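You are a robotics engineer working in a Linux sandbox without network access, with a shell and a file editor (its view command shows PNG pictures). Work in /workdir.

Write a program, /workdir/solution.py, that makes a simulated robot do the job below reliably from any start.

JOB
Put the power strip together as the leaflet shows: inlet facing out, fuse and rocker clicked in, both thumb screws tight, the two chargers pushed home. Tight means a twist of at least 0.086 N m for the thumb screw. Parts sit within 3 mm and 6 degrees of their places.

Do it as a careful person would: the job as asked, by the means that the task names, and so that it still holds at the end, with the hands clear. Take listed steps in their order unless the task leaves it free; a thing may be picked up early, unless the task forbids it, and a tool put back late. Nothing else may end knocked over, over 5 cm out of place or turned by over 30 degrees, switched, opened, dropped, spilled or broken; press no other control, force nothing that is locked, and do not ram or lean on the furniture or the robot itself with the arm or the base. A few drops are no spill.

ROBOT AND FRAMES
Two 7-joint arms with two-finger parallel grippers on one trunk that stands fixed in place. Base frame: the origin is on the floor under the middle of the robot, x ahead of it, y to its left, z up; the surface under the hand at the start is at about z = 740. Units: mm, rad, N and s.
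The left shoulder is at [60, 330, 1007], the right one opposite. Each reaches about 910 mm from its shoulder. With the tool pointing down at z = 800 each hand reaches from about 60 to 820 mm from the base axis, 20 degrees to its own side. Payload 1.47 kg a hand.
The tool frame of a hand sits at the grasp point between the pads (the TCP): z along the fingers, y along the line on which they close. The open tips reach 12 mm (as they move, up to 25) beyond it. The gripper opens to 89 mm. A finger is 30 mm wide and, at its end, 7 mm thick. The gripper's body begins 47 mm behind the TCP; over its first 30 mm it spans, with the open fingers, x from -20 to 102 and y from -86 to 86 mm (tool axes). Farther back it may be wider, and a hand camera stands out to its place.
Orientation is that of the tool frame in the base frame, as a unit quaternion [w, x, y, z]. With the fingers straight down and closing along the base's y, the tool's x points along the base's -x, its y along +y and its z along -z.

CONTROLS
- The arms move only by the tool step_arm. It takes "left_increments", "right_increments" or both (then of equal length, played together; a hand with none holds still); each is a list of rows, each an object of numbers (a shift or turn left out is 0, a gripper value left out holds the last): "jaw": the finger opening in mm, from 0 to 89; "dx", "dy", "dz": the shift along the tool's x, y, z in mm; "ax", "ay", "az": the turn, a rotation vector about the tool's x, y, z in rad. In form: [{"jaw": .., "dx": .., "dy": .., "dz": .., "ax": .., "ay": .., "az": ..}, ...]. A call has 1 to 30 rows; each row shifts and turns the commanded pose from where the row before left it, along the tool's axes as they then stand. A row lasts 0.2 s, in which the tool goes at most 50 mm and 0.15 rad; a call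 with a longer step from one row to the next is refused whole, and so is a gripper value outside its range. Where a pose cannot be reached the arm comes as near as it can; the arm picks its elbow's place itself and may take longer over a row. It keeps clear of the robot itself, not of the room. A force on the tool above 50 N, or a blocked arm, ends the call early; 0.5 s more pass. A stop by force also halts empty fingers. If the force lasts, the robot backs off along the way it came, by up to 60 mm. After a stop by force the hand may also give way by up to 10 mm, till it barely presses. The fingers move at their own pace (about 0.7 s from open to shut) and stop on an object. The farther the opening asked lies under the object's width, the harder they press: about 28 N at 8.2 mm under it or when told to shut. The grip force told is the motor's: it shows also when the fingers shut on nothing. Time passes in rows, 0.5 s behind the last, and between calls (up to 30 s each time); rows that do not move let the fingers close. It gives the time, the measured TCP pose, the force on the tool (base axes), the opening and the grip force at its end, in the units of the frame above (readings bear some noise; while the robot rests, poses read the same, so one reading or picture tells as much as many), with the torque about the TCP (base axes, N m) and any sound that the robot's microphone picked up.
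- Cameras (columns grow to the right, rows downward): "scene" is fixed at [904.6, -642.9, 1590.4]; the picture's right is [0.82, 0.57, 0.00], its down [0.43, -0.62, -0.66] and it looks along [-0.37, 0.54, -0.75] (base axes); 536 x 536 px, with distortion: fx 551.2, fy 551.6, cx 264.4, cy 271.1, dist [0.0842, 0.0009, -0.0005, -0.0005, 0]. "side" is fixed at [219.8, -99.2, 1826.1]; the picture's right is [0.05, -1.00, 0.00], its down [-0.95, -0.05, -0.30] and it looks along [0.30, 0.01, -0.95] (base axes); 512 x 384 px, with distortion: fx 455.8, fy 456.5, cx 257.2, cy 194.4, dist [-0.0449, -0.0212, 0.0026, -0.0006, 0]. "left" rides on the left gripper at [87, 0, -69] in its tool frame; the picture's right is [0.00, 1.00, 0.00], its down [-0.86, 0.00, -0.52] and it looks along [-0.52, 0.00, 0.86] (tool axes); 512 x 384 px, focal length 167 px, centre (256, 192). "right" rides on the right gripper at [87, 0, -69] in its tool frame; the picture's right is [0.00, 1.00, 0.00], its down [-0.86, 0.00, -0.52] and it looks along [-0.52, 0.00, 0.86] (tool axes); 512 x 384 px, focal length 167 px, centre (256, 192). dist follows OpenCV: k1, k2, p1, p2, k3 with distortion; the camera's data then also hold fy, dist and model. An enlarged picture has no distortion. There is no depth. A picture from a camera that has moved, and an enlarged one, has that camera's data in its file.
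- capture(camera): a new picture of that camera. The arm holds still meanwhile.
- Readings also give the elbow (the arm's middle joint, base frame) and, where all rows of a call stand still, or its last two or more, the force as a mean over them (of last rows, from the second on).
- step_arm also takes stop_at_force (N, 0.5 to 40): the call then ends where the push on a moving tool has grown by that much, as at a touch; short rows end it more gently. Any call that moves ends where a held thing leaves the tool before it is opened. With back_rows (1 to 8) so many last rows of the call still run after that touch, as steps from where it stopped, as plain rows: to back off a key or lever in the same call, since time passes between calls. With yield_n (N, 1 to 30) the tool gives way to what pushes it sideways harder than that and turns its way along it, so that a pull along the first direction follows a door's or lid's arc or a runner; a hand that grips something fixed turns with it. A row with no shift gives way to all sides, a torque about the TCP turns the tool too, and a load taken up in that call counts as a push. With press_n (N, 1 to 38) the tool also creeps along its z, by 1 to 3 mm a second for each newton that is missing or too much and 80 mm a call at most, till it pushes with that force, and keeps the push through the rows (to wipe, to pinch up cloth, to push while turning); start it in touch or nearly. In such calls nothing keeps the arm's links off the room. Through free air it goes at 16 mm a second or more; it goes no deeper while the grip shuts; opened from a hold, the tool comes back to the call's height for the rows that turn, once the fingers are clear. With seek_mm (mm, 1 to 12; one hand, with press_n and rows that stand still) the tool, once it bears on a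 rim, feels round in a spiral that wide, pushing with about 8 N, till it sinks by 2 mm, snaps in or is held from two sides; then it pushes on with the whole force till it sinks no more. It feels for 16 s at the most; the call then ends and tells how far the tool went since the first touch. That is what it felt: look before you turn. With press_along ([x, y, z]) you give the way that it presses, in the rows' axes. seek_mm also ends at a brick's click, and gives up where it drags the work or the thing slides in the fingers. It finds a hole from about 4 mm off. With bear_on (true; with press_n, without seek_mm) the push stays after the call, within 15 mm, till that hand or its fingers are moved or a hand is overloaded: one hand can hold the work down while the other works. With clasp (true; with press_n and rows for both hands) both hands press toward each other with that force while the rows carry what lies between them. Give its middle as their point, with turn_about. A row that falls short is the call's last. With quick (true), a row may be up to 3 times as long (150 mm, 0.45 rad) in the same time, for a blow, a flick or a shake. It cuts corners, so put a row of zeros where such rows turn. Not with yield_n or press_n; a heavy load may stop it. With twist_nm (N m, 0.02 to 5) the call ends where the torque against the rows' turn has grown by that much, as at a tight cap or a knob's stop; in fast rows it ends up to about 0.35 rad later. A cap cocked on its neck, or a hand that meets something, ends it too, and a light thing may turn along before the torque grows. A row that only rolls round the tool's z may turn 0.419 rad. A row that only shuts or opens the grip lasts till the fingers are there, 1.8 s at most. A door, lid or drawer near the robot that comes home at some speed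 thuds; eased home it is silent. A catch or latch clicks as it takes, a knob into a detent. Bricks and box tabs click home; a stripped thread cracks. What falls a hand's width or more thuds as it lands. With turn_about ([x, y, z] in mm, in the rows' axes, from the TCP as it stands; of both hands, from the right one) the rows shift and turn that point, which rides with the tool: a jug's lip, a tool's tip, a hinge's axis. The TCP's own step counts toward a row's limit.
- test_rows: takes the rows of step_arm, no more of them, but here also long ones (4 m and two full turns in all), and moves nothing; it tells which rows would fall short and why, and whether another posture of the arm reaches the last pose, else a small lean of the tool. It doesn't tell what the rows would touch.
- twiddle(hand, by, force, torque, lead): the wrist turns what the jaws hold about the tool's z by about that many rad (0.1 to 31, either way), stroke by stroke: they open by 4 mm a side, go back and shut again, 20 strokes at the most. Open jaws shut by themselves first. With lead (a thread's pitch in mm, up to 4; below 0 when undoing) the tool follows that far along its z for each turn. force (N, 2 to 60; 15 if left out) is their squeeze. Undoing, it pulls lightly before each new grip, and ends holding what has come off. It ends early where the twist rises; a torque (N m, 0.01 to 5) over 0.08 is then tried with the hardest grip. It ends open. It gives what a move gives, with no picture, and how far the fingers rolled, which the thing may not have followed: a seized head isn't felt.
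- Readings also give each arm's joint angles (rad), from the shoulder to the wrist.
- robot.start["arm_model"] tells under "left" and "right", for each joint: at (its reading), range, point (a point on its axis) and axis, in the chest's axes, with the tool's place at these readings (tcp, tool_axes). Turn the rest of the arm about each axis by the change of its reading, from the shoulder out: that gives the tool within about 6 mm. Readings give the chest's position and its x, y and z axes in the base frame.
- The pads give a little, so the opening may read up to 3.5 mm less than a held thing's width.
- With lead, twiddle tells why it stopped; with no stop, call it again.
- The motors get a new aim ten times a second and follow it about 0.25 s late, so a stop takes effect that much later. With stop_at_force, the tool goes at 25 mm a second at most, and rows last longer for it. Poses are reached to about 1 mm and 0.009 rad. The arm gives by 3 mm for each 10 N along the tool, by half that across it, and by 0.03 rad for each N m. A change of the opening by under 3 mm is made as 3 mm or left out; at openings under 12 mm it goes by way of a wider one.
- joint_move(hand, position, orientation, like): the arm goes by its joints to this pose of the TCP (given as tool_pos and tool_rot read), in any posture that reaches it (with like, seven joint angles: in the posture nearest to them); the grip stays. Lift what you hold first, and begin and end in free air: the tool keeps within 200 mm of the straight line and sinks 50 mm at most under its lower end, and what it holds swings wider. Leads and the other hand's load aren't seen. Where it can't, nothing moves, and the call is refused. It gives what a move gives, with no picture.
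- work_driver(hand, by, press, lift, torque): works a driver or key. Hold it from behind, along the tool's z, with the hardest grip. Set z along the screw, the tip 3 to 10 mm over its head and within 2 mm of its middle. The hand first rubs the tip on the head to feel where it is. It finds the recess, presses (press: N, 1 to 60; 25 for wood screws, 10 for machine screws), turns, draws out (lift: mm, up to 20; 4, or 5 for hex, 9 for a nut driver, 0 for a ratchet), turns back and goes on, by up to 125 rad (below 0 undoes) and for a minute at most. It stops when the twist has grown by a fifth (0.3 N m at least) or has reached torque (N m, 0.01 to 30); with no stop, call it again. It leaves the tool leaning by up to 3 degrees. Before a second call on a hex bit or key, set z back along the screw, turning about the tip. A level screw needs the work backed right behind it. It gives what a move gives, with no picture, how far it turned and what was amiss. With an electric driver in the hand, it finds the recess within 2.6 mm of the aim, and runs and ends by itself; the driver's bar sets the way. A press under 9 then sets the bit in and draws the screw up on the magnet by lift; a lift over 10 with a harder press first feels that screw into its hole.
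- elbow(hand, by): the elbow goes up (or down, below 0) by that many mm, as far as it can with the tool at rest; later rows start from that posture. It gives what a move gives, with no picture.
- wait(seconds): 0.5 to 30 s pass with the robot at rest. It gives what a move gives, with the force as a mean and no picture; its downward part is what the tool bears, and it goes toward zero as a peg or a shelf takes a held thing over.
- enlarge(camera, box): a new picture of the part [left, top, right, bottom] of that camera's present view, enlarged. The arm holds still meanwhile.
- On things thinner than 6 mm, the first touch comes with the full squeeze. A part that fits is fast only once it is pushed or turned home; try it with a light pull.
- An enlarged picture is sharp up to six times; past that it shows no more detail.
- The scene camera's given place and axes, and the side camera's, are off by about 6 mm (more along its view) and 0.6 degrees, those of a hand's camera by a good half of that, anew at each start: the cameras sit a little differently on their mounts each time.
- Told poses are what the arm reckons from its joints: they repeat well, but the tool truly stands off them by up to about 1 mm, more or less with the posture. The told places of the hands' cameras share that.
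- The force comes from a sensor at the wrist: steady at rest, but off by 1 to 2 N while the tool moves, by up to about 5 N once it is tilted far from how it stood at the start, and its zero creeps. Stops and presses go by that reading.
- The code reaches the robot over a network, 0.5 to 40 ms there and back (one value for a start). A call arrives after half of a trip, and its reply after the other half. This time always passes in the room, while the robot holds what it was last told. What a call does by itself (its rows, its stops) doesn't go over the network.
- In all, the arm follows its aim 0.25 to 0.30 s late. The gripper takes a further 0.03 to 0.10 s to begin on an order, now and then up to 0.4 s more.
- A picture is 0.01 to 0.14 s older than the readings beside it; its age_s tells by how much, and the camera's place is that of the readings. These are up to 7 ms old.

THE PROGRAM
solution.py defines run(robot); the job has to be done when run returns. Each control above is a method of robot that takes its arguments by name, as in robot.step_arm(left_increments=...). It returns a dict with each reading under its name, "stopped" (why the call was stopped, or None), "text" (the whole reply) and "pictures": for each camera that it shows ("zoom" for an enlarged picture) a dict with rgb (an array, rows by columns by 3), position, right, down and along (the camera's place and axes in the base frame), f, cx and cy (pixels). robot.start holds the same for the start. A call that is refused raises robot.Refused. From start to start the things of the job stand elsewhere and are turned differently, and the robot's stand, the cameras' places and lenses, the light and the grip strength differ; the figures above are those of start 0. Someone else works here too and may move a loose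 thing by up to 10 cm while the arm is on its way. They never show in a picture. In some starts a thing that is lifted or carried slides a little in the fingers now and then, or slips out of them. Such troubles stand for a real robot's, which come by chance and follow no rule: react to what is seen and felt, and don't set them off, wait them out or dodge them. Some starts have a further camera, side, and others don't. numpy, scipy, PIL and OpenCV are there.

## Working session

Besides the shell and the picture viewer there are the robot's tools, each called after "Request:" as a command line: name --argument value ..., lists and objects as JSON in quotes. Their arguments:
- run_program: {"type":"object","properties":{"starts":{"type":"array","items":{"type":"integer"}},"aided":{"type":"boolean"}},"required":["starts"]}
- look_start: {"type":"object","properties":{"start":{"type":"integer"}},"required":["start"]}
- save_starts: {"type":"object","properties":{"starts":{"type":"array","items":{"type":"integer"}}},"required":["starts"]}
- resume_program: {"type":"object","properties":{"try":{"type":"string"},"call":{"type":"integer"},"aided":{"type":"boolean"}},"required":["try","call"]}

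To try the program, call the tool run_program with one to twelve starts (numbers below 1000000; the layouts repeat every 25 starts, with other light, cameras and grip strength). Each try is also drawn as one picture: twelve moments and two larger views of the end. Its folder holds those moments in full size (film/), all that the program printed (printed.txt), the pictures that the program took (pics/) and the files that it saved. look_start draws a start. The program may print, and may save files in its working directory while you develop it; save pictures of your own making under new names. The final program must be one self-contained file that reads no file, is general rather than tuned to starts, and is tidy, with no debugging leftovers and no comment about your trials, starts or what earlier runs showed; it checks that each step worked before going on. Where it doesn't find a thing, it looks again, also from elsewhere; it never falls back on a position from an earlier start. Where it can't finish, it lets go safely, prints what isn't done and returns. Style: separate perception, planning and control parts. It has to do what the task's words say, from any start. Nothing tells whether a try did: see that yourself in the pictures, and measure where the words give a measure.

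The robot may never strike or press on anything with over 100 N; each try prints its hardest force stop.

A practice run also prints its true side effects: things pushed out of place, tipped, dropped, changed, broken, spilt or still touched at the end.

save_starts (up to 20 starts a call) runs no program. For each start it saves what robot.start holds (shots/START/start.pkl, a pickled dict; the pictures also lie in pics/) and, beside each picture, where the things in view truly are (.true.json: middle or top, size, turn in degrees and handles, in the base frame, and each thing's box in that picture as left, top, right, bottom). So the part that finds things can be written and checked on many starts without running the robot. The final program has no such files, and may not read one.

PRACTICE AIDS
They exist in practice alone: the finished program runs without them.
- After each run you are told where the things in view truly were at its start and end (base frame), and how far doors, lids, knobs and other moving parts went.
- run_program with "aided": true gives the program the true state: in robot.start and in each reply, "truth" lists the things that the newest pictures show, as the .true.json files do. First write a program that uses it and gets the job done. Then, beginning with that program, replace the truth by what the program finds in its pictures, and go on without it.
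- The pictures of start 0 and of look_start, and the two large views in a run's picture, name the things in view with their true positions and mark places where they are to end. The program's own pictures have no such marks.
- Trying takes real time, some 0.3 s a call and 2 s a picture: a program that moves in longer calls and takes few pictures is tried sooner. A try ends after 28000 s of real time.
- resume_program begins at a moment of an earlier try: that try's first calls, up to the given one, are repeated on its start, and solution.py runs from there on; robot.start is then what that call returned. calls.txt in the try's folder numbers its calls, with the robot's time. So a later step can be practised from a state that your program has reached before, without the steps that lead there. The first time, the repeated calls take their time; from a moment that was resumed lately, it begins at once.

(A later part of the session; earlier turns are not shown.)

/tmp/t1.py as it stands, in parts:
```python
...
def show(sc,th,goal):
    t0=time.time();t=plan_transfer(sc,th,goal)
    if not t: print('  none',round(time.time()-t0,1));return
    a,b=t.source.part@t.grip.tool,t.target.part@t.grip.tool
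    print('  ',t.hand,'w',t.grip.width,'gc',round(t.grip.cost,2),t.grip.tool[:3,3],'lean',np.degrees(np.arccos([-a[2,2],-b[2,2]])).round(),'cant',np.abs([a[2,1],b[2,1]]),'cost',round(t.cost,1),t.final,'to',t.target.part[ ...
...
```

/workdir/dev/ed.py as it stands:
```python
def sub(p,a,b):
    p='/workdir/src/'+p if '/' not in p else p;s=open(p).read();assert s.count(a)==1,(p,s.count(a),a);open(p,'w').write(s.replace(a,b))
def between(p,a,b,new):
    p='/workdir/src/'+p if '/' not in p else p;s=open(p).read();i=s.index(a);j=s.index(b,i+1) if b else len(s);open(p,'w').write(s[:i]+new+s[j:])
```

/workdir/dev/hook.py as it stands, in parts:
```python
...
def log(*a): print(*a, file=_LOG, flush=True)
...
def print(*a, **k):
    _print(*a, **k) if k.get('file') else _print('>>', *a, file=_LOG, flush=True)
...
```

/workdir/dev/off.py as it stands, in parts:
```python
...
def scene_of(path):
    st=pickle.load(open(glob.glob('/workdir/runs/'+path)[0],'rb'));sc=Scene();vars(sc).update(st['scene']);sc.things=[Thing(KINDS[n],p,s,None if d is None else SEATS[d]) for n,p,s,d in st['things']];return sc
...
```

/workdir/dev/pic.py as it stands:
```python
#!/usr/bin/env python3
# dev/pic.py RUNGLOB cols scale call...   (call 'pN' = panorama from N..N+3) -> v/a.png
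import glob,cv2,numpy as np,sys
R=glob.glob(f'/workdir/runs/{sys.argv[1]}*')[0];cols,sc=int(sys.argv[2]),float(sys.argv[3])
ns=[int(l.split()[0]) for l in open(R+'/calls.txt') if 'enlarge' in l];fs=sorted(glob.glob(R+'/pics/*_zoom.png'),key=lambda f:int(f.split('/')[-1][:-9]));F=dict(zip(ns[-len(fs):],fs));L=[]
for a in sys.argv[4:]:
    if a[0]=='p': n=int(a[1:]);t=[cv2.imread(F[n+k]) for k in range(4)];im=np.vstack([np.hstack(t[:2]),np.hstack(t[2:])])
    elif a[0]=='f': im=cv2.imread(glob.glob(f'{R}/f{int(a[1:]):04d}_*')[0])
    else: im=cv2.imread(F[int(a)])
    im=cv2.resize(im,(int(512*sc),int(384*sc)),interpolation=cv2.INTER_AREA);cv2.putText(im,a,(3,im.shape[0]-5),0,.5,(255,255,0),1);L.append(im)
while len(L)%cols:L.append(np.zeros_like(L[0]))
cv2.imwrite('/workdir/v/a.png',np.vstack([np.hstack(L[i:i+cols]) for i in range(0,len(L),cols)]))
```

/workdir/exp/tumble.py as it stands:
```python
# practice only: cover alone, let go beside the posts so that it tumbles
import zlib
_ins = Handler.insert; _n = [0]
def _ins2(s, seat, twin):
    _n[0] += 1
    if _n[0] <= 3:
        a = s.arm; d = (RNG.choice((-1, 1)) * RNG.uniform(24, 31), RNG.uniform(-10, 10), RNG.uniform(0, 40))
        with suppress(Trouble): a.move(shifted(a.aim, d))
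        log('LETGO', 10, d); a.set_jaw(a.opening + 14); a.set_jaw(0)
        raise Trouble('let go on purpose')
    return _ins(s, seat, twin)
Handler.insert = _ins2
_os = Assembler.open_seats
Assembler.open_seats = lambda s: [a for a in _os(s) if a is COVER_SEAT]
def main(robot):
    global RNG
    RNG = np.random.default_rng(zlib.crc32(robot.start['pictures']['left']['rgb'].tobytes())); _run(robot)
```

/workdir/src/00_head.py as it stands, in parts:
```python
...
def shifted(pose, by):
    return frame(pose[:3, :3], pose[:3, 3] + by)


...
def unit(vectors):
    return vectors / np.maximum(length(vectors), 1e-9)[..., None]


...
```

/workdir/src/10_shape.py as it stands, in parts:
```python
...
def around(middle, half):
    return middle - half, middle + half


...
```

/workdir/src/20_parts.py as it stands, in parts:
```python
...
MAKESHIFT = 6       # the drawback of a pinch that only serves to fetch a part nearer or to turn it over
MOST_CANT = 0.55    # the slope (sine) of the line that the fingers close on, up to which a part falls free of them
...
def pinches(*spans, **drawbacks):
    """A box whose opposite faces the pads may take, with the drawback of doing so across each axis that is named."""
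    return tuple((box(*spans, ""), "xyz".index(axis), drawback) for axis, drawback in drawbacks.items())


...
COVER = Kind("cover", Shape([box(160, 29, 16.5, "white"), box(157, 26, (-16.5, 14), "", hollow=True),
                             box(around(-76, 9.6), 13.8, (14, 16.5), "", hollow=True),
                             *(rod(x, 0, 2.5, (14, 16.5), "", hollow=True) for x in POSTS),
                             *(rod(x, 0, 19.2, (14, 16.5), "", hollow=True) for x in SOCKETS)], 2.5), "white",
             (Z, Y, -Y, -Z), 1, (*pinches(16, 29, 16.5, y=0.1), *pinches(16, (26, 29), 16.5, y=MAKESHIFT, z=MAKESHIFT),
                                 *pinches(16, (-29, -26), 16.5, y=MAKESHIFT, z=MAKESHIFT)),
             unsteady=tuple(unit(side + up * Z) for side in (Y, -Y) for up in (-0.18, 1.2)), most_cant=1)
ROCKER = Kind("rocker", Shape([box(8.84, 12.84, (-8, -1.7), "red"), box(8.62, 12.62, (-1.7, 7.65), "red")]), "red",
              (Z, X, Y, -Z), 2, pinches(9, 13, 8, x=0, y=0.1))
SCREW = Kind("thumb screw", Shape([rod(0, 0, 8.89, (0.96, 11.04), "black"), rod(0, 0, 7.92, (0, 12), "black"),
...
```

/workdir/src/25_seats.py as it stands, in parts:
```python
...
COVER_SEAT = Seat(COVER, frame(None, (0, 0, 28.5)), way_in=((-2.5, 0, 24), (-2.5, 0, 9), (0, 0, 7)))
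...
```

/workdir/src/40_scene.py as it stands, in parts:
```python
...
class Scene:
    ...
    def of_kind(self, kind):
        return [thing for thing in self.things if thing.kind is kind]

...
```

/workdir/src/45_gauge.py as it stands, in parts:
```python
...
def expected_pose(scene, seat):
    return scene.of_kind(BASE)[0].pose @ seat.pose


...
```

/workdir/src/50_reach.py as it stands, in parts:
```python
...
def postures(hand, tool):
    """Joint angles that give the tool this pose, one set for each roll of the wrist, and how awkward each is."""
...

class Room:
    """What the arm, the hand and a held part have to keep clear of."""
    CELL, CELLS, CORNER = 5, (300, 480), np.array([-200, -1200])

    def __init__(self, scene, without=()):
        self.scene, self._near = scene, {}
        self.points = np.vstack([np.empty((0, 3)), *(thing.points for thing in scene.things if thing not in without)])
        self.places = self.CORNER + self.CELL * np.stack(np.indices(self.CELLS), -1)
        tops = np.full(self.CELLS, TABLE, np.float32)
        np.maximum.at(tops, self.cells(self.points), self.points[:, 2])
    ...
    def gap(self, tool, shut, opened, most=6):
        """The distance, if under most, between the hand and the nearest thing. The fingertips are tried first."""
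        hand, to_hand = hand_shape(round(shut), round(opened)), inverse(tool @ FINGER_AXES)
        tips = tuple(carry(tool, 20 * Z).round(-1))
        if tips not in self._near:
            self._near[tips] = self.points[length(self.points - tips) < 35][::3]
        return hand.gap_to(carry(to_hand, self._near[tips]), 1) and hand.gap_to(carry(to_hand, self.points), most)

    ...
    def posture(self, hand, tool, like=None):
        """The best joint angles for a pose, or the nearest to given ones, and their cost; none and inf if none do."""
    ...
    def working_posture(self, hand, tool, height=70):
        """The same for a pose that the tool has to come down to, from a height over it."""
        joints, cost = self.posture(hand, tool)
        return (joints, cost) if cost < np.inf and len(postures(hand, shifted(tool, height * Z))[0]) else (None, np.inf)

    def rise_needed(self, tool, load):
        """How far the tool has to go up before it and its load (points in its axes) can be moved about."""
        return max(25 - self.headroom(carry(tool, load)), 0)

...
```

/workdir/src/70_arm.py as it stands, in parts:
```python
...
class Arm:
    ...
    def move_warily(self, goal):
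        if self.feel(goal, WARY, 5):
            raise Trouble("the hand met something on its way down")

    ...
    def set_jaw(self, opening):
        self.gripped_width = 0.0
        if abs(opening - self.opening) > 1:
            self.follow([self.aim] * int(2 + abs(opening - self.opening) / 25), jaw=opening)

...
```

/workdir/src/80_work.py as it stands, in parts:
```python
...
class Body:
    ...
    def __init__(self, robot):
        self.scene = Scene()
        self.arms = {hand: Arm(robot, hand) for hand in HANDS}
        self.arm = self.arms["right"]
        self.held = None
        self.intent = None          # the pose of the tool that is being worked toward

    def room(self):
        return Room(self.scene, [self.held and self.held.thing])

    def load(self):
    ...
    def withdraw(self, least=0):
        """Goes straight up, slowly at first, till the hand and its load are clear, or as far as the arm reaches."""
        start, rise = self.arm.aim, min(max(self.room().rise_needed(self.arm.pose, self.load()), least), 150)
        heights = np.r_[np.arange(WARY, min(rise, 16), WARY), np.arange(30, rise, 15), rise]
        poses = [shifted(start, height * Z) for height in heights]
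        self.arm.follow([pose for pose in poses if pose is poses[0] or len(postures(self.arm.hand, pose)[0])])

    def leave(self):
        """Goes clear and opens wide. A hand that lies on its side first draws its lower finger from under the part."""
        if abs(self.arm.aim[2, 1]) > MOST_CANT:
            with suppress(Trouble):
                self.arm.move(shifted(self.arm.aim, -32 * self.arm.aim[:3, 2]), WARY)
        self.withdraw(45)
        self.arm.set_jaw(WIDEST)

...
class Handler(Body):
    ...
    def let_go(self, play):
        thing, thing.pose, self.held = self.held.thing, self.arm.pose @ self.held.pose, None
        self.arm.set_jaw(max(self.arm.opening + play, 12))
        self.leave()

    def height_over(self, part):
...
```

```bash
cd /workdir && cat > dev/cv.sh <<'E'
#!/bin/bash
# cover story of a run
for d in /workdir/runs/$1*; do echo "#### $(basename $d)"; awk '/LETGO 10/{p=1} p' $d/log.txt | grep "^>>\| plan\|TRUE strip cover\|STUDIED cover\|stopped\|FORGET" | sed 's/TRUE strip cover/T/; s/array//; s/stopped in row/sir/; s/(right hand)//; s/(left hand)//; s/{.*}//' | tr -s ' ' | tr -d "'" | cut -c1-140 | head -${2:-50}; done
E
chmod +x dev/cv.sh; dev/cv.sh '033*1558' 45;  dev/cv.sh '033*1550' 60
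```

```text
#### 033_start1558
>> cover: let go on purpose
 FORGET cover [ 565. -184. 846.] assemble
 STUDIED cover s0.49 kept True [ 546.53 -163.89 757.14] -90 74 12s
 plan cover [ 546.53 -163.89 757.14] 1.2s (left, w, 33.0, lean, 20, 52, cost, 16.02, False, ([-7.12, 0. , 37.99]))
 plan cover [ 541.13 -158.55 757.01] 1.8s (left, w, 33.0, lean, 20, 52, cost, 16.04, False, ([-7.12, 0. , 43.99]))
>> cover: the fingers shut to 0.0 mm, not on the cover
 STUDIED cover s0.85 kept True [ 687.09 -194.51 756.5 ] -80 180 10s
 plan cover [ 687.09 -194.51 756.5 ] 1.4s (right, w, 3.0, lean, 0, 80, cost, 29.15, False, ([ 0. , -27.5 , 14.44]))
 #240 t206.3 step r n9 j [ 654.7 -658.8 801. ] F [ 4.9 -1.7 2.6] w 2.7 24.9 sir 9 : force
 plan cover [ 664.29 -653.06 769. ] 1.8s (right, w, 33.0, lean, 15, 52, cost, 15.89, False, ([-7.12, 0. , 33.99]))
>> cover: no free way was found for the arm
 plan cover [ 664.29 -653.06 769. ] 1.9s (right, w, 33.0, lean, 15, 52, cost, 15.31, False, ([ 7.12, 0. , 33.99]))
>> cover: a move fell short: out of reach
 plan cover [ 664.29 -653.06 769. ] 2.4s (right, w, 33.0, lean, 45, 63, cost, 16.79, False, ([-19.45, 0. , 29.56]))
>> cover: a move fell short: out of reach
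 plan cover [ 664.29 -653.06 769. ] 1.1s (right, w, 33.0, lean, 0, 50, cost, 16.56, False, ([ 0. , 0. , 26.95]))
>> cover: a move fell short: out of reach
 plan cover [ 664.29 -653.06 769. ] 1.8s (right, w, 33.0, lean, 0, 50, cost, 16.33, False, ([-0. , 0. , 26.95]))
>> cover: a move fell short: out of reach
 plan cover [ 664.29 -653.06 769. ] 1.5s (right, w, 33.0, lean, 30, 56, cost, 17.06, False, ([13.75, 0. , 38.88]))
>> cover: a move fell short: out of reach
 plan cover [ 664.29 -653.06 769. ] 1.5s (right, w, 33.0, lean, 30, 56, cost, 18.24, False, ([-13.75, 0. , 38.88]))
>> cover: a move fell short: out of reach
 #272 t266.3 step r n7 j [ 440.3 -728.3 1362.2] F [ 5.2 -1.6 1. ] w 88.7 1.1 right hand out of reach, approached as far as the arm can: row 
 plan cover [ 664.29 -653.06 769. ] 2.1s (right, w, 33.0, lean, 60, 71, cost, 19.24, False, ([-29.82, 0. , 26.12]))
>> cover: a move fell short: out of reach
>> Giving up: a move fell short: out of reach
>> Not done: cover
#### 033_start1550
>> cover: let go on purpose
 FORGET cover [613. -87. 856.] assemble
 STUDIED cover s0.77 kept True [716.02 -90.35 756.5 ] -80 180 13s
 plan cover [716.02 -90.35 756.5 ] 1.4s (right, w, 3.0, lean, 15, 80, cost, 28.8, False, ([ -0. , -27.5 , 17.91]))
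 #202 t175.1 step r n9 j [ 563.6 -568.4 803.1] F [-0.6 0.3 -1.1] w 2.6 24.8 sir 9 : force
 plan cover [ 567.37 -584.28 769. ] 1.1s (right, w, 33.0, lean, 15, 52, cost, 14.76, False, ([-7.12, 0. , 33.99]))
 FORGET cover [ 567. -584. 769.] look_over
 STUDIED cover s0.53 kept True [ 491.44 -584.11 756.5 ] -171 180 10s
>> cover: a part isnt where it was
 FORGET socket cup [ 459. -521. 758.] look_over
 STUDIED cover s0.72 kept True [ 459.71 -589.52 756.5 ] 9 180 10s
 plan cover [ 459.71 -589.52 756.5 ] 1.0s (right, w, 3.0, lean, 0, 80, cost, 28.29, False, ([ 0. , 27.5 , 14.44]))
 #266 t280.7 step r n9 j [ 563.3 -534.5 801.6] F [ 0.5 -0.2 -0.7] w 2.6 25.1 sir 9 : force
 plan cover [ 571.42 -529.94 769. ] 1.0s (right, w, 33.0, lean, 0, 50, cost, 15.15, False, ([ 0. , 0. , 34.95]))
 FORGET cover [ 571. -530. 769.] look_over
 STUDIED cover s0.78 kept True [ 569.48 -516.73 756.5 ] -54 180 11s
>> cover: a part isnt where it was
 plan cover [ 569.26 -516.6 757. ] 0.9s (right, w, 3.0, lean, 0, 80, cost, 28.1, False, ([ 0. , 27.5 , 14.44]))
 #319 t351.0 step r n9 j [ 562.9 -533.6 801.5] F [ 0.3 -0.2 -0.3] w 2.6 25.1 sir 9 : force
 plan cover [ 571.15 -529.46 769. ] 0.9s (right, w, 33.0, lean, 0, 50, cost, 14.96, False, ([ 0. , 0. , 34.95]))
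 FORGET cover [ 571. -529. 769.] look_over
 FORGET socket cup [ 603. -399. 758.] look_over
 FORGET socket cup [ 416. -458. 758.] look_over
 STUDIED cover s0.77 kept True [ 474.21 -440.3 756.5 ] -14 180 10s
>> cover: a part isnt where it was
 plan cover [ 474.35 -439.9 757.32] 0.9s (right, w, 3.0, lean, 0, 80, cost, 27.98, False, ([ 0. , 27.5 , 14.44]))
 #407 t459.0 step r n10 j [ 583.3 -534.4 801.7] F [ 0.2 -0.5 -0.3] w 3.3 25.6 sir 9 : force
 plan cover [ 591.45 -529.9 769. ] 0.8s (right, w, 33.0, lean, 0, 50, cost, 14.84, False, ([ 0. , 0. , 34.95]))
 FORGET cover [ 591. -530. 769.] look_over
 STUDIED cover s0.78 kept True [ 589.34 -446.75 756.5 ] -13 180 9s
>> cover: a part isnt where it was
 plan cover [ 589.62 -446.44 757.55] 0.8s (right, w, 3.0, lean, 0, 80, cost, 27.98, False, ([ 0. , 27.5 , 14.44]))
 #473 t529.8 join r n0 j [ 596.4 -419.5 893.4] F [ 0.1 -0.5 0.2] w 0.0 23.0 dq 0.00 heard: thud stopped : the held thing left the tool
>> cover: the part slipped from the fingers
 FORGET cover [ 590. -446. 879.] assemble
 FORGET socket cup [ 449. -327. 758.] look_over
 STUDIED cover s0.79 kept True [ 589.51 -418.2 756.5 ] -22 180 10s
 plan cover [ 588.88 -418.31 757.29] 0.9s (right, w, 3.0, lean, 0, 80, cost, 28.18, False, ([ 0. , -27.5 , 14.44]))
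 #562 t630.8 step r n9 j [ 501.3 -521.9 802.3] F [ 0.5 -0.5 -0.5] w 3.3 25.5 sir 9 : force
 plan cover [ 511.55 -510.23 769. ] 0.9s (right, w, 33.0, lean, 0, 50, cost, 14.84, False, ([ 0. , 0. , 34.95]))
 FORGET cover [ 512. -510. 769.] look_over
 STUDIED cover s0.56 kept True [ 474.79 -412.79 756.5 ] 21 180 8s
>> cover: a part isnt where it was
 STUDIED cover s0.75 kept True [ 432.27 -429.29 756.5 ] 21 180 9s
 plan cover [ 431.68 -428.87 756.91] 0.9s (right, w, 3.0, lean, 0, 80, cost, 28.15, False, ([ 0. , -27.5 , 14.44]))
 #676 t742.1 step r n9 j [ 504.1 -517.1 802.2] F [ 0.6 0. -0.7] w 2.6 25.3 sir 9 : force
 plan cover [ 511.73 -510.4 769. ] 0.9s (right, w, 33.0, lean, 0, 50, cost, 14.84, False, ([ 0. , 0. , 34.95]))
 FORGET cover [ 512. -510. 769.] look_over
 STUDIED cover s0.75 kept True [ 457.04 -459.55 756.5 ] 9 180 9s
>> cover: a part isnt where it was
 plan cover [ 457.22 -459.35 756.76] 0.9s (right, w, 3.0, lean, 0, 80, cost, 28.16, False, ([ 0. , -27.5 , 14.44]))
 #783 t834.7 step r n10 j [ 499.5 -515.9 802.6] F [ 0.5 0. -0.7] w 2.6 25.8 sir 9 : force
 plan cover [ 511.65 -509.86 769. ] 0.9s (right, w, 33.0, lean, 0, 50, cost, 14.84, False, ([ 0. , 0. , 34.95]))
 FORGET cover [ 512. -510. 769.] look_over
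>> cover: a part isnt where it was
>> Giving up: a part isnt where it was
>> Not done: cover
```

```bash
cd /workdir && grep -A14 "#263 " runs/033_start1550/log.txt | cut -c1-170; grep -B4 -A8 "#240 " runs/033_start1558/log.txt | cut -c1-170;  python3 dev/pic.py '033*1550' 2 1 f264 f317; dev/cv.sh '033*1557' 30; dev/cv.sh '033*1572' 50
```

```text
  #263 t276.4 join r n0 j  [ 562.8 -534.7  831.6] F [ 0.3 -0.2 -1.9] w 2.6 25.3 dq 0.02
  fit#264 held cover e0.81 c0.63 seen0.45 d [-0.    0.15 -0.09] [ 0.14  0.08 -0.15] at [ 570.69 -530.2   801.65] 0.81/0.82/0.83
  #265 t278.3 step r n5 j {'stop_at_force': 5} [ 563.3 -534.6  807.9] F [ 0.1  0.  -1.9] w 2.6 25.7 
  #266 t280.7 step r n9 j {'stop_at_force': 3.5} [ 563.3 -534.5  801.6] F [ 0.5 -0.2 -0.7] w 2.6 25.1  stopped in row 9 (right hand): force
  #267 t281.8 step r n2 j12.6  [ 562.4 -534.2  801.4] F [ 0.1  0.  -0.8] w 12.9 0.3 
  #268 t283.7 step r n7 j  [ 534.9 -550.5  806.6] F [ 0.6 -0.1 -1.9] w 13.2 0.5 
  #269 t285.3 step r n5 j  [ 535.8 -550.6  851.5] F [ 0.1  0.  -2.1] w 13.2 0.6 
  #270 t287.4 step r n5 j89.0  [ 535.4 -550.1  852. ] F [ 0.3 -0.1 -0.7] w 88.4 0.0 
 plan cover [ 571.42 -529.94  769.  ] 1.0s ('right', 'w', 33.0, 'lean', 0, 50, 'cost', 15.15, False, array([ 0.  ,  0.  , 34.95]))
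  #271 t289.5 join r n0 j  [ 475.3 -490.2  882.5] F [ 0.1 -0.2 -0.8] w 88.4 0.1 dq 0.05
  #272 t291.2 join r n0 j  [ 446.5 -428.4  836.5] F [ 0.3 -0.3  0. ] w 88.4 0.0 dq 0.01
  #273 t292.8 join r n0 j  [ 512.  -470.4  884.5] F [ 0.  -0.2 -0.1] w 88.4 0.0 dq 0.01
  #274 t293.9 join r n0 j  [ 572.  -530.4  853.9] F [ 0.3 -0.6  0. ] w 88.4 0.1 dq 0.03
  fit#275 follow cover e0.44 c0.63 seen0.71 d [-34.68  66.53   0.13] [-0.01 -0.    1.61] at [ 536.74 -463.42  769.13] 
  #276 t300.3 join r n0 j  [ 635.5 -493.5  897.2] F [ 0.1 -0.3  0.1] w 88.8 0.0 dq 0.05
  #236 t199.6 join r n0 j  [ 596.4 -597.6  990.7] F [ 4.7 -1.5  1.2] w 2.7 25.2 dq 0.03
  #237 t201.9 join r n0 j  [ 655.7 -657.7  832. ] F [ 4.9 -1.5  1. ] w 2.7 24.9 dq 0.01
  fit#238 held cover e0.84 c0.84 seen0.43 d [0.4  0.2  1.81] [-0.11 -0.55 -0.02] at [ 665.06 -652.    802.04] 0.70/0.84/0.84
  #239 t203.8 step r n5 j {'stop_at_force': 5} [ 654.3 -659.   808.5] F [ 4.9 -1.5  1.2] w 2.7 24.9 
  #240 t206.3 step r n9 j {'stop_at_force': 3.5} [ 654.7 -658.8  801. ] F [ 4.9 -1.7  2.6] w 2.7 24.9  stopped in row 9 (right hand): force
  #241 t207.5 step r n2 j12.7  [ 654.7 -658.8  800.9] F [ 4.7 -1.6  2. ] w 13.3 0.4 
  #242 t209.4 step r n7 j  [ 626.4 -674.7  806. ] F [ 5.  -1.5  1.2] w 13.3 0.6 
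  #243 t211.0 step r n5 j  [ 627.4 -674.4  850.8] F [ 4.4 -1.3  1. ] w 13.3 0.3 
  #244 t213.2 step r n5 j89.0  [ 627.4 -674.6  851.2] F [ 4.7 -1.6  0.9] w 88.7 0.9 
 plan cover [ 664.29 -653.06  769.  ] 1.8s ('right', 'w', 33.0, 'lean', 15, 52, 'cost', 15.89, False, array([-7.12,  0.  , 33.99]))
  #245 t216.0 step r n5 j  [ 627.7 -674.5  891. ] F [ 4.8 -1.8  1. ] w 88.7 0.3 
  #246 t217.6 step r n5 j  [ 627.5 -674.2  931.4] F [ 5.  -1.5  0.7] w 88.7 0.9 
  #247 t219.2 step r n5 j  [ 627.9 -674.2  970.7] F [ 5.  -1.5  0.9] w 88.7 0.2 
#### 033_start1557
#### 033_start1572
>> cover: let go on purpose
 FORGET cover [ 508. -131. 834.] assemble
 FORGET yellow charger [401. -67. 758.] look_over
 FORGET switch block [ 386. -282. 759.] look_over
 FORGET rocker [437. 57. 748.] look_over
 FORGET fuse [ 436. -241. 743.] look_over
 STUDIED cover s0.41 kept True [526.4 -95.32 786.23] -90 96 13s
 plan cover [526.4 -95.32 786.23] 3.6s (left, w, 33.0, lean, 46, 63, cost, 16.24, False, ([-13.45, 0. , 29.56]))
>> cover: the fingers shut to 0.0 mm, not on the cover
 FORGET rocker [436. 58. 748.] look_over
 STUDIED cover s0.39 kept True [ 528.07 -151.58 803.95] -90 91 13s
 plan cover [ 528.07 -151.58 803.95] 0.9s (right, w, 33.0, lean, 5, 0, cost, 7.19, False, ([ 0. , 0. , 34.95]))
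>> cover: the fingers shut to 0.0 mm, not on the cover
 STUDIED cover s0.31 kept True [ 532.22 -109.31 815.14] -90 88 13s
 plan cover [ 532.22 -109.31 815.14] 1.1s (right, w, 58.0, lean, 88, 15, cost, 6.46, True, ([ 0. , 0. , 18.67]))
 FORGET rocker [436. 58. 748.] look_over
 STUDIED cover s0.41 kept True [531.9 -79.23 781.61] -90 94 11s
>> cover: a part isnt where it was
 STUDIED cover s0.28 kept False [ 534.6 -164.15 811.43] 90 94 12s
 FORGET rocker [436. 58. 748.] look_over
 STUDIED cover s0.41 kept True [ 526. -107.44 789.79] -90 96 12s
 plan cover [ 526. -107.44 789.79] 3.8s (right, w, 33.0, lean, 13, 52, cost, 16.8, False, ([ 7.12, 0. , 29.99]))
 FORGET rocker [436. 58. 748.] look_over
 STUDIED cover s0.40 kept True [ 538.37 -151.81 768.56] -89 76 12s
 plan cover [ 530.33 -153.6 768.42] 1.5s (right, w, 33.0, lean, 34, 56, cost, 16.68, False, ([13.75, 0. , 30.88]))
>> cover: the fingers shut to 0.0 mm, not on the cover
 STUDIED cover s0.50 kept True [546.22 -96.91 735.86] 91 93 11s
 plan cover [546.22 -96.91 735.86] 4.2s (left, w, 33.0, lean, 3, 0, cost, 11.81, False, ([-6. , 0. , 49.95]))
>> cover: the fingers shut to 0.0 mm, not on the cover
 FORGET rocker [436. 58. 748.] look_over
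 STUDIED cover s0.43 kept True [ 528.95 -173.63 793.32] 90 91 12s
 plan cover [ 528.95 -173.63 793.32] 1.4s (right, w, 33.0, lean, 10, 52, cost, 15.83, False, ([-7.12, 0. , 37.99]))
>> cover: the fingers shut to 0.0 mm, not on the cover
 STUDIED cover s0.51 kept True [ 527.99 -106.42 756.64] 90 91 12s
 plan cover [ 527.99 -106.42 756.64] 1.8s (right, w, 33.0, lean, 30, 56, cost, 16.88, False, ([13.75, 0. , 38.88]))
>> cover: the fingers shut to 0.0 mm, not on the cover
 FORGET rocker [436. 58. 748.] look_over
 STUDIED cover s0.39 kept True [ 528.65 -152.65 791.91] 90 90 12s
 plan cover [ 528.65 -152.65 791.91] 1.2s (right, w, 33.0, lean, 27, 30, cost, 7.66, False, ([13.75, 0. , 30.88]))
>> cover: the fingers shut to 0.0 mm, not on the cover
 STUDIED cover s0.45 kept True [529.3 -90.55 784.58] -90 90 12s
 plan cover [529.3 -90.55 784.58] 1.3s (right, w, 33.0, lean, 15, 52, cost, 16.4, False, ([-7.12, 0. , 37.99]))
>> cover: the fingers shut to 0.0 mm, not on the cover
>> Giving up: the fingers shut to 0.0 mm, not on the cover
>> Not done: cover
```

View /workdir/v/a.png

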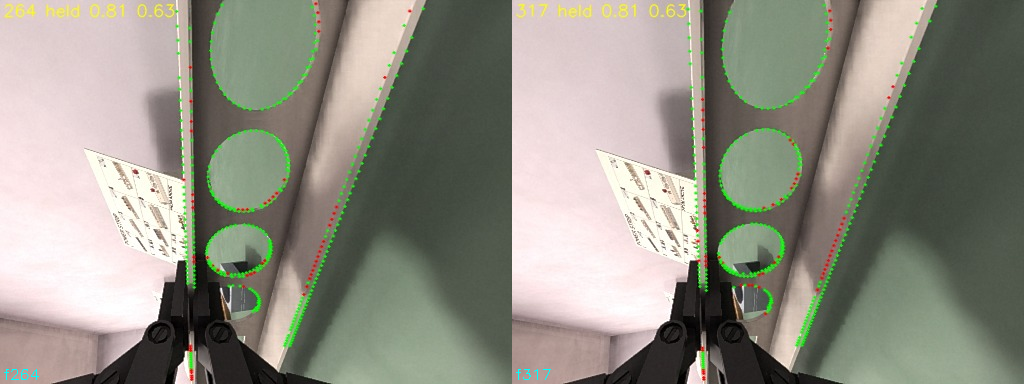

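```bash
cd /workdir && grep "^>>\| plan" runs/033_start1557/log.txt | cut -c1-130 | head -8; awk '/LETGO 10/{p=1} p' runs/033_start1572/log.txt | grep "ident.*cover\|rescan" | head -8; awk '/LETGO 10/{p=1} p' runs/033_start1558/log.txt | grep "ident.*cover\|rescan" | head -5; ls runs/033_start1572/*rescan* | sed -n 1,8p; grep -A12 LETGO runs/033_start1572/log.txt | cut -c1-100
```

```text
 plan cover [838.19 -46.8  756.54] 7.6s None
== state plan136 call 136 cpu 45
>> cover: no grip on the cover was found
 plan cover [838.1  -48.71 756.5 ] 0.7s None
== state plan170 call 170 cpu 65
>> cover: no grip on the cover was found
 plan cover [838.07 -48.91 756.5 ] 1.5s None
== state plan197 call 197 cpu 81
  ident#176 cover e0.86 c0.87 seen0.90 s0.78 [525. -96. 789.] [-0.  1. -0.]
  fit#177 rescan yellow charger e0.16 c0.34 seen1.00 d [ 2.75  3.69 -0.15] [ 0.    0.01 -1.77] at [404.04 -63.29 757.58] 
  fit#179 rescan switch block e0.02 c0.23 seen1.00 d [1.58 9.99 0.04] [ 0.   -0.04  0.15] at [ 387.2  -271.64  759.05] 
  fit#182 rescan rocker e0.40 c0.53 seen1.00 d [-2.1   0.8  -0.05] [-0.01 -0.01  0.48] at [434.5   57.98 747.97] 
  fit#184 rescan thumb screw e0.58 c1.00 seen1.00 d [-0.59 -0.46  0.01] [ 0.   -0.01 -0.76] at [ 604.   -162.7   748.85] 
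  fit#190 rescan fuse e0.26 c0.22 seen1.00 d [-7.78 -7.77 -0.07] [-0.    0.    0.63] at [ 427.88 -248.65  743.09] 
  fit#244 rescan cover e0.93 c0.88 seen0.75 d [  4.35 -77.3   40.83] [0.38 0.71 0.21] at [ 536.6  -163.03  827.61] 
  fit#249 rescan thumb screw e0.55 c0.86 seen1.00 d [-1.07  0.39  0.06] [-0.    0.    0.13] at [ 604.12 -162.21  748.9 ] 
  ident#164 cover e0.87 c0.83 seen0.92 s0.76 [ 547. -140.  786.] [ 0.09 -1.   -0.  ]
  fit#165 rescan green charger e0.73 c0.96 seen1.00 d [-0.92 -0.78 -0.14] [-0.   -0.01  0.45] at [425.31 -55.61 757.53] 
  fit#166 rescan switch block e0.94 c0.90 seen1.00 d [ 1.28 -1.25 -0.01] [0.02 0.02 0.54] at [ 392.53 -265.49  759.  ] 
  fit#167 rescan rail e0.85 c1.00 seen0.83 d [-1.25 -0.07 -0.05] [ 0.   -0.01  0.49] at [504.62  23.31 749.84] 
  fit#168 rescan rocker e0.87 c1.00 seen1.00 d [ 0.02 -0.19 -0.14] [0.04 0.02 0.04] at [ 470.77 -192.58  748.09] 
runs/033_start1572/f0063_rescan.jpg
runs/033_start1572/f0064_rescan.jpg
runs/033_start1572/f0065_rescan.jpg
runs/033_start1572/f0066_rescan.jpg
runs/033_start1572/f0068_rescan.jpg
runs/033_start1572/f0087_rescan.jpg
runs/033_start1572/f0109_rescan.jpg
runs/033_start1572/f0112_rescan.jpg
LETGO 10 (np.float64(-27.22416210263913), -0.8378292519316837, 3.775525423509447)
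  #166 t122.5 step r n2 j72.1  [ 508.  -130.9  846.2] F [ 0.   0.1 -0.3] w 72.6 0.0 
  #167 t124.4 step r n4 j0.0  [ 508.  -130.9  846.1] F [ 0.1 -0.1 -0.4] w 0.0 23.1 
>> cover: let go on purpose
  FORGET cover [ 508. -131.  834.] assemble
  #168 t125.8 step r n4 j  [ 508.3 -130.7  876.2] F [-0.1 -0.2 -0.3] w 0.0 22.8 
  #169 t127.4 step r n5 j  [ 508.2 -130.5  921.1] F [-0.2 -0.1 -0.5] w 0.0 22.9 
  #170 t129.8 step r n5 j89.0  [ 508.4 -130.4  921.1] F [ 0.1  0.  -0.6] w 88.9 0.0 
  #171 t132.5 join r n0 j  [ 434.1 -131.5  986.5] F [ 0.2  0.  -0.1] w 88.9 0.2 dq 0.02
  ident#176 cover e0.86 c0.87 seen0.90 s0.78 [525. -96. 789.] [-0.  1. -0.]
  fit#177 rescan yellow charger e0.16 c0.34 seen1.00 d [ 2.75  3.69 -0.15] [ 0.    0.01 -1.77] at [4
  FORGET yellow charger [401. -67. 758.] look_over
  ident#178 yellow charger e0.66 c0.90 seen1.00 s0.61 [381. -60. 758.] [ 0.98 -0.   -0.17]
```

```bash
cd /workdir && cat > /tmp/e3.py <<'E'
exec(open('dev/ed.py').read())
between('20_parts.py','''             (Z, Y, -Y, -Z), 1, (*pinches(16, 29, 16.5, y=0.1)''','''             unsteady=tuple(unit(side''','''             (Z, Y, -Y, -Z), 1,
             (*pinches(16, 29, 16.5, y=0.1), *pinches(around(-7, 5), 4, (14, 16.5), x=2 * MAKESHIFT),
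              *pinches(16, (26, 29), 16.5, y=MAKESHIFT, z=MAKESHIFT),
              *pinches(16, (-29, -26), 16.5, y=MAKESHIFT, z=MAKESHIFT)),
''')
sub('50_reach.py','''class Room:
''','''def canted(tool):
    """Whether the hand lies on its side, with one finger under what it holds."""
    return abs(tool[2, 1]) > MOST_CANT


def drawn_back(tool):
    return shifted(tool, -42 * tool[:3, 2] * (X + Y))


class Room:
''')
between('50_reach.py','''        """The same for a pose that the tool has to come down to''','''    def rise_needed''','''        """The same for a pose that the tool has to come down to, from a height over it, and get away from again."""
        joints, cost = self.posture(hand, tool)
        free = cost < np.inf and len(postures(hand, shifted(tool, height * Z))[0])
        if free and canted(tool):
            free = self.gap(drawn_back(tool), 0, 60) and self.posture(hand, drawn_back(tool))[1] < np.inf
        return (joints, cost) if free else (None, np.inf)

''')
between('80_work.py','''        """Goes clear and opens wide.''','''        self.withdraw(45)''','''        if canted(self.arm.aim):
            with suppress(Trouble):
                self.arm.move_warily(drawn_back(self.arm.aim))
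''')
sub('80_work.py','''        self.arm.set_jaw(max(self.arm.opening + play, 12))
        self.leave()
''','''        self.arm.set_jaw(max(self.arm.opening + (26 if canted(self.arm.aim) else play), 12))
        if canted(self.arm.aim):
            self.arm.move_warily(drawn_back(self.arm.aim))
        self.leave()
''')
sub('80_work.py','''        if canted(self.arm.aim):
            with suppress(Trouble):
                self.arm.move_warily(drawn_back(self.arm.aim))
''','')
sub('80_work.py','''            self.held = None
        with suppress(Trouble):
            if held and arm.opening > 1.5:
                arm.set_jaw(arm.opening + 12)
            self.leave()
''','''            with suppress(Trouble):
                if arm.opening > 1.5:
                    return self.let_go(12)
            self.held = None
        with suppress(Trouble):
            self.leave()
''')
E
python3 /tmp/e3.py; grep -n -A22 "def free_hand" src/80_work.py; sed -i 's/if a is COVER_SEAT\]/if a is COVER_SEAT or a.kind in (CUP, SWITCH)]/; s/    _n\[0\] += 1/    _n[0] += seat is COVER_SEAT/; s/    if _n\[0\] <= 3:/    if seat is COVER_SEAT and _n[0] <= 3:/; s/RNG.uniform(24, 31)/RNG.uniform(8, 25)/; s/RNG.uniform(0, 40)/RNG.uniform(0, 20)/' exp/tumble.py; OMP_NUM_THREADS=1 python3 /tmp/t1.py 2>&1 | cut -c1-150 | head -26; ./mk.py dev exp/tumble.py; OMP_NUM_THREADS=1 python3 dev/t_plan.py 1 7 9 15 2>&1 | grep -i "cover\|start" | cut -c1-200
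```

```text
293:    def free_hand(self):
294-        """After trouble: goes clear, and lays what the fingers may still hold on a bare piece of the table."""
295-        arm, held = self.arm, self.held
296-        arm.gripped_width = 0.0
297-        if held:
298-            held.thing.pose = arm.pose @ held.pose
299-            self.scene.forget(held.thing)
300-            with suppress(Trouble):
301-                self.withdraw(30)
302-                if arm.opening > 1.5:
303-                    self.lay_aside()
304-            with suppress(Trouble):
305-                if arm.opening > 1.5:
306-                    return self.let_go(12)
307-            self.held = None
308-        with suppress(Trouble):
309-            self.leave()
310-
311-    def lay_aside(self):
312-        """Feels its way down to the table, on the nearest bare spot that the hand can get to as it is turned."""
313-        arm, room, load = self.arm, self.room(), self.load()
314-        part = carry(arm.aim @ self.held.pose, self.held.thing.kind.shape.corners)
315-        for spot in bare_spots(room, part)[:90:2]:
/tmp/t1.py:6: RuntimeWarning: invalid value encountered in arccos
  print('  ',t.hand,'w',t.grip.width,'gc',round(t.grip.cost,2),t.grip.tool[:3,3],'lean',np.degrees(np.arccos([-a[2,2],-b[2,2]])).round(),'cant',np.abs
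032*1550/state_10b.pkl [714.96 -84.43 756.5 ] [-0. -0. -1.]
   right w 3.0 gc 6.4 [  0.    27.5  -14.44] lean [nan 80.] cant [0.   0.98] cost 28.5 False to [ 593.48 -342.96  771.46] up [ 0.    0.98 -0.18] 7.3
   right w 33.0 gc 6.74 [ 0.   34.95  0.  ] lean [ 0. 50.] cant [0.   0.77] cost 15.3 False to [ 589.02 -392.06  771.24] up [0.   0.64 0.77] 1.0
   right w 58.0 gc 0.53 [ 3.8   0.   14.17] lean [15. 15.] cant [0. 0.] cost 1.6 True to [586.21 -79.35 775.83] up [0. 0. 1.] 0.0
032*1550/state_10d.pkl [ 585.82 -373.5   756.5 ] [-0. -0. -1.]
   right w 3.0 gc 6.4 [  0.   -27.5  -14.44] lean [ 0. 80.] cant [0.   0.98] cost 28.5 False to [ 586.95 -375.64  771.46] up [ 0.   -0.98 -0.18] 1.1
   right w 33.0 gc 6.74 [ -0.   -34.95   0.  ] lean [ 0. 50.] cant [0.   0.77] cost 15.5 False to [ 531.24 -389.49  771.24] up [ 0.   -0.64  0.77] 1.1
   right w 58.0 gc 0.53 [ 3.8   0.   14.17] lean [15. 15.] cant [0. 0.] cost 1.5 True to [585.69 -81.67 775.84] up [0. 0. 1.] 0.0
032*1557/state_10b.pkl [663.47  20.35 786.2 ] [-0.    0.61  0.79]
   left w 58.0 gc 0.53 [-3.8   0.   14.17] lean [40. 15.] cant [0.61 0.  ] cost 3.7 True to [685.46  19.15 775.85] up [0. 0. 1.] 0.0
032*1557/state_10d.pkl [520.48  17.42 769.  ] [-0. -1. -0.]
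   right w 33.0 gc 6.74 [ -0.   -34.95   0.  ] lean [ 0. 50.] cant [0.   0.77] cost 15.2 False to [ 670.51 -311.24  771.24] up [ 0.   -0.64  0.77] 1.3
   right w 58.0 gc 0.53 [ 3.8   0.   14.17] lean [15. 15.] cant [0. 0.] cost 1.5 True to [684.25  18.72 775.98] up [ 0. -0.  1.] 0.0
032*1558/state_10b.pkl [ 644.5  -170.11  756.5 ] [ 0. -0. -1.]
   right w 3.0 gc 6.4 [  0.   -27.5  -14.44] lean [ 0. 80.] cant [0.   0.98] cost 28.6 False to [ 526.95 -475.64  771.46] up [ 0.   -0.98 -0.18] 1.1
   right w 33.0 gc 6.74 [ -0.   -34.95   0.  ] lean [ 0. 50.] cant [0.   0.77] cost 15.5 False to [ 527.16 -475.27  771.24] up [ 0.   -0.64  0.77] 1.0
   right w 58.0 gc 0.55 [ 8.41  0.   14.56] lean [30. 30.] cant [0. 0.] cost 1.8 True to [ 535.08 -180.46  775.89] up [-0.  0.  1.] 0.0
032*1572/state_10b.pkl [ 452.15 -140.17  763.57] [-0.    0.26 -0.97]
   right w 3.0 gc 6.4 [  0.    27.5  -14.44] lean [15. 80.] cant [0.26 0.98] cost 29.3 False to [ 529.81 -430.69  771.46] up [ 0.    0.98 -0.18] 1.0
   right w 33.0 gc 6.74 [ 0.   34.95  0.  ] lean [ 0. 50.] cant [0.   0.77] cost 15.5 False to [ 549.02 -452.06  771.24] up [0.   0.64 0.77] 1.0
   right w 58.0 gc 0.61 [-10.41   0.    18.03] lean [30. 30.] cant [0. 0.] cost 1.9 True to [ 534.05 -128.44  775.5 ] up [-0. -0.  1.] 0.0
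032*1572/state_10c.pkl [ 459.52 -542.43  756.54] [-0.  0. -1.]
   right w 3.0 gc 6.4 [  0.   -27.5  -14.44] lean [ 0. 80.] cant [0.   0.98] cost 28.6 False to [ 526.95 -435.64  771.46] up [ 0.   -0.98 -0.18] 1.0
   right w 33.0 gc 6.74 [ -0.   -34.95   0.  ] lean [ 0. 50.] cant [0.   0.77] cost 15.6 False to [ 527.16 -435.27  771.24] up [ 0.   -0.64  0.77] 1.0
```

```bash
cd /workdir && cat > /tmp/t3.py <<'E'
exec(open('/tmp/t1.py').read().split('for st in')[0])
for f in sorted(glob.glob('/workdir/runs/0[23]*/log.txt')):
    L=[l for l in open(f) if ' plan cover' in l]
    if L and ("'w', 10.0" in L[0] or 'False' in L[0]) and os.path.exists(f[:-7]+'state_10.pkl'):
        print(f[14:27],L[0].strip()[10:120])
        try: sc=scene_of(f[14:-7]+'state_10.pkl')
        except Exception as e: print(e);continue
        show(sc,sc.of_kind(COVER)[0],expected_pose(sc,COVER_SEAT))
E
OMP_NUM_THREADS=1 python3 /tmp/t3.py 2>&1 | cut -c1-130
```

```text
023_start1415  [840.63 -20.86 756.22] 5.7s ('right', 'w', 10.0, 'lean', 45, 45, 'cost', 16.47, False, array([-21.78,  -7.  ,
   right w 10.0 gc 14.65 [-7.    6.98 37.79] lean [45. 45.] cant [0. 0.] cost 18.5 False to [ 691.98 -446.21  756.5 ] up [0. 0. 1.
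024_start1432  [838.99 -49.4  756.73] 3.9s ('right', 'w', 10.0, 'lean', 45, 45, 'cost', 13.26, False, array([-21.78,   7.  ,
   right w 10.0 gc 14.65 [-7.   -6.98 37.79] lean [45. 45.] cant [0. 0.] cost 19.3 False to [ 592.73 -168.63  756.5 ] up [0. 0. 1.
024_start1440  [840.7  -21.47 756.79] 3.9s ('right', 'w', 10.0, 'lean', 45, 45, 'cost', 12.66, False, array([-21.78,  -7.  ,
   right w 10.0 gc 14.65 [-7.    6.98 37.79] lean [45. 45.] cant [0. 0.] cost 18.7 False to [ 691.98 -446.21  756.5 ] up [0. 0. 1.
025_start1452  [750.97 -23.52 756.57] 7.6s ('left', 'w', 58.0, 'lean', 30, 30, 'cost', 4.65, False, array([ 0.  ,  0.  , 16.
   left w 58.0 gc 0.55 [ 8.41  0.   14.56] lean [30. 30.] cant [0. 0.] cost 4.7 False to [ 480.61 -233.48  756.5 ] up [0. 0. 1.] 1
025_start1459  [810.16 -28.37 756.67] 12.7s ('right', 'w', 10.0, 'lean', 45, 45, 'cost', 12.8, False, array([-21.78,   7.  ,
   right w 10.0 gc 14.65 [-7.   -6.98 37.79] lean [45. 45.] cant [0. 0.] cost 18.8 False to [ 688.02 -333.79  756.5 ] up [0. 0. 1.
025_start1465  [840.49 -21.75 756.64] 6.5s ('right', 'w', 10.0, 'lean', 45, 45, 'cost', 12.47, False, array([-21.78,  -7.  ,
   right w 10.0 gc 14.65 [-7.    6.98 37.79] lean [45. 45.] cant [0. 0.] cost 18.5 False to [ 691.98 -446.21  756.5 ] up [0. 0. 1.
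029_start1515  [840.6  -21.6  756.97] 5.6s ('right', 'w', 10.0, 'lean', 45, 45, 'cost', 12.47, False, array([-21.78,  -7.  ,
   right w 10.0 gc 14.65 [-7.    6.98 37.79] lean [45. 45.] cant [0. 0.] cost 18.5 False to [ 691.98 -446.21  756.5 ] up [0. 0. 1.
031_start1532  [839.39 -48.94 756.75] 3.2s ('right', 'w', 10.0, 'lean', 45, 45, 'cost', 13.25, False, array([-21.78,   7.  ,
   right w 10.0 gc 14.65 [-7.   -6.98 37.79] lean [45. 45.] cant [0. 0.] cost 19.2 False to [ 592.73 -168.63  756.5 ] up [0. 0. 1.
032_start1557  [839.75 -49.21 756.44] 3.1s ('right', 'w', 10.0, 'lean', 45, 45, 'cost', 13.24, False, array([-21.78,   7.  ,
   right w 10.0 gc 14.65 [-7.   -6.98 37.79] lean [45. 45.] cant [0. 0.] cost 19.2 False to [ 592.73 -168.63  756.5 ] up [0. 0. 1.
032_start1559  [810.56 -26.15 756.34] 4.6s ('right', 'w', 10.0, 'lean', 45, 45, 'cost', 12.73, False, array([-21.78,   7.  ,
   right w 10.0 gc 14.65 [-7.   -6.98 37.79] lean [45. 45.] cant [0. 0.] cost 18.7 False to [ 668.02 -333.79  756.5 ] up [0. 0. 1.
032_start1565  [839.44 -21.85 755.95] 4.0s ('right', 'w', 10.0, 'lean', 45, 45, 'cost', 12.75, False, array([-21.78,  -7.  ,
   right w 10.0 gc 14.65 [-7.    6.98 37.79] lean [45. 45.] cant [0. 0.] cost 18.8 False to [ 691.98 -446.21  756.5 ] up [0. 0. 1.
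```

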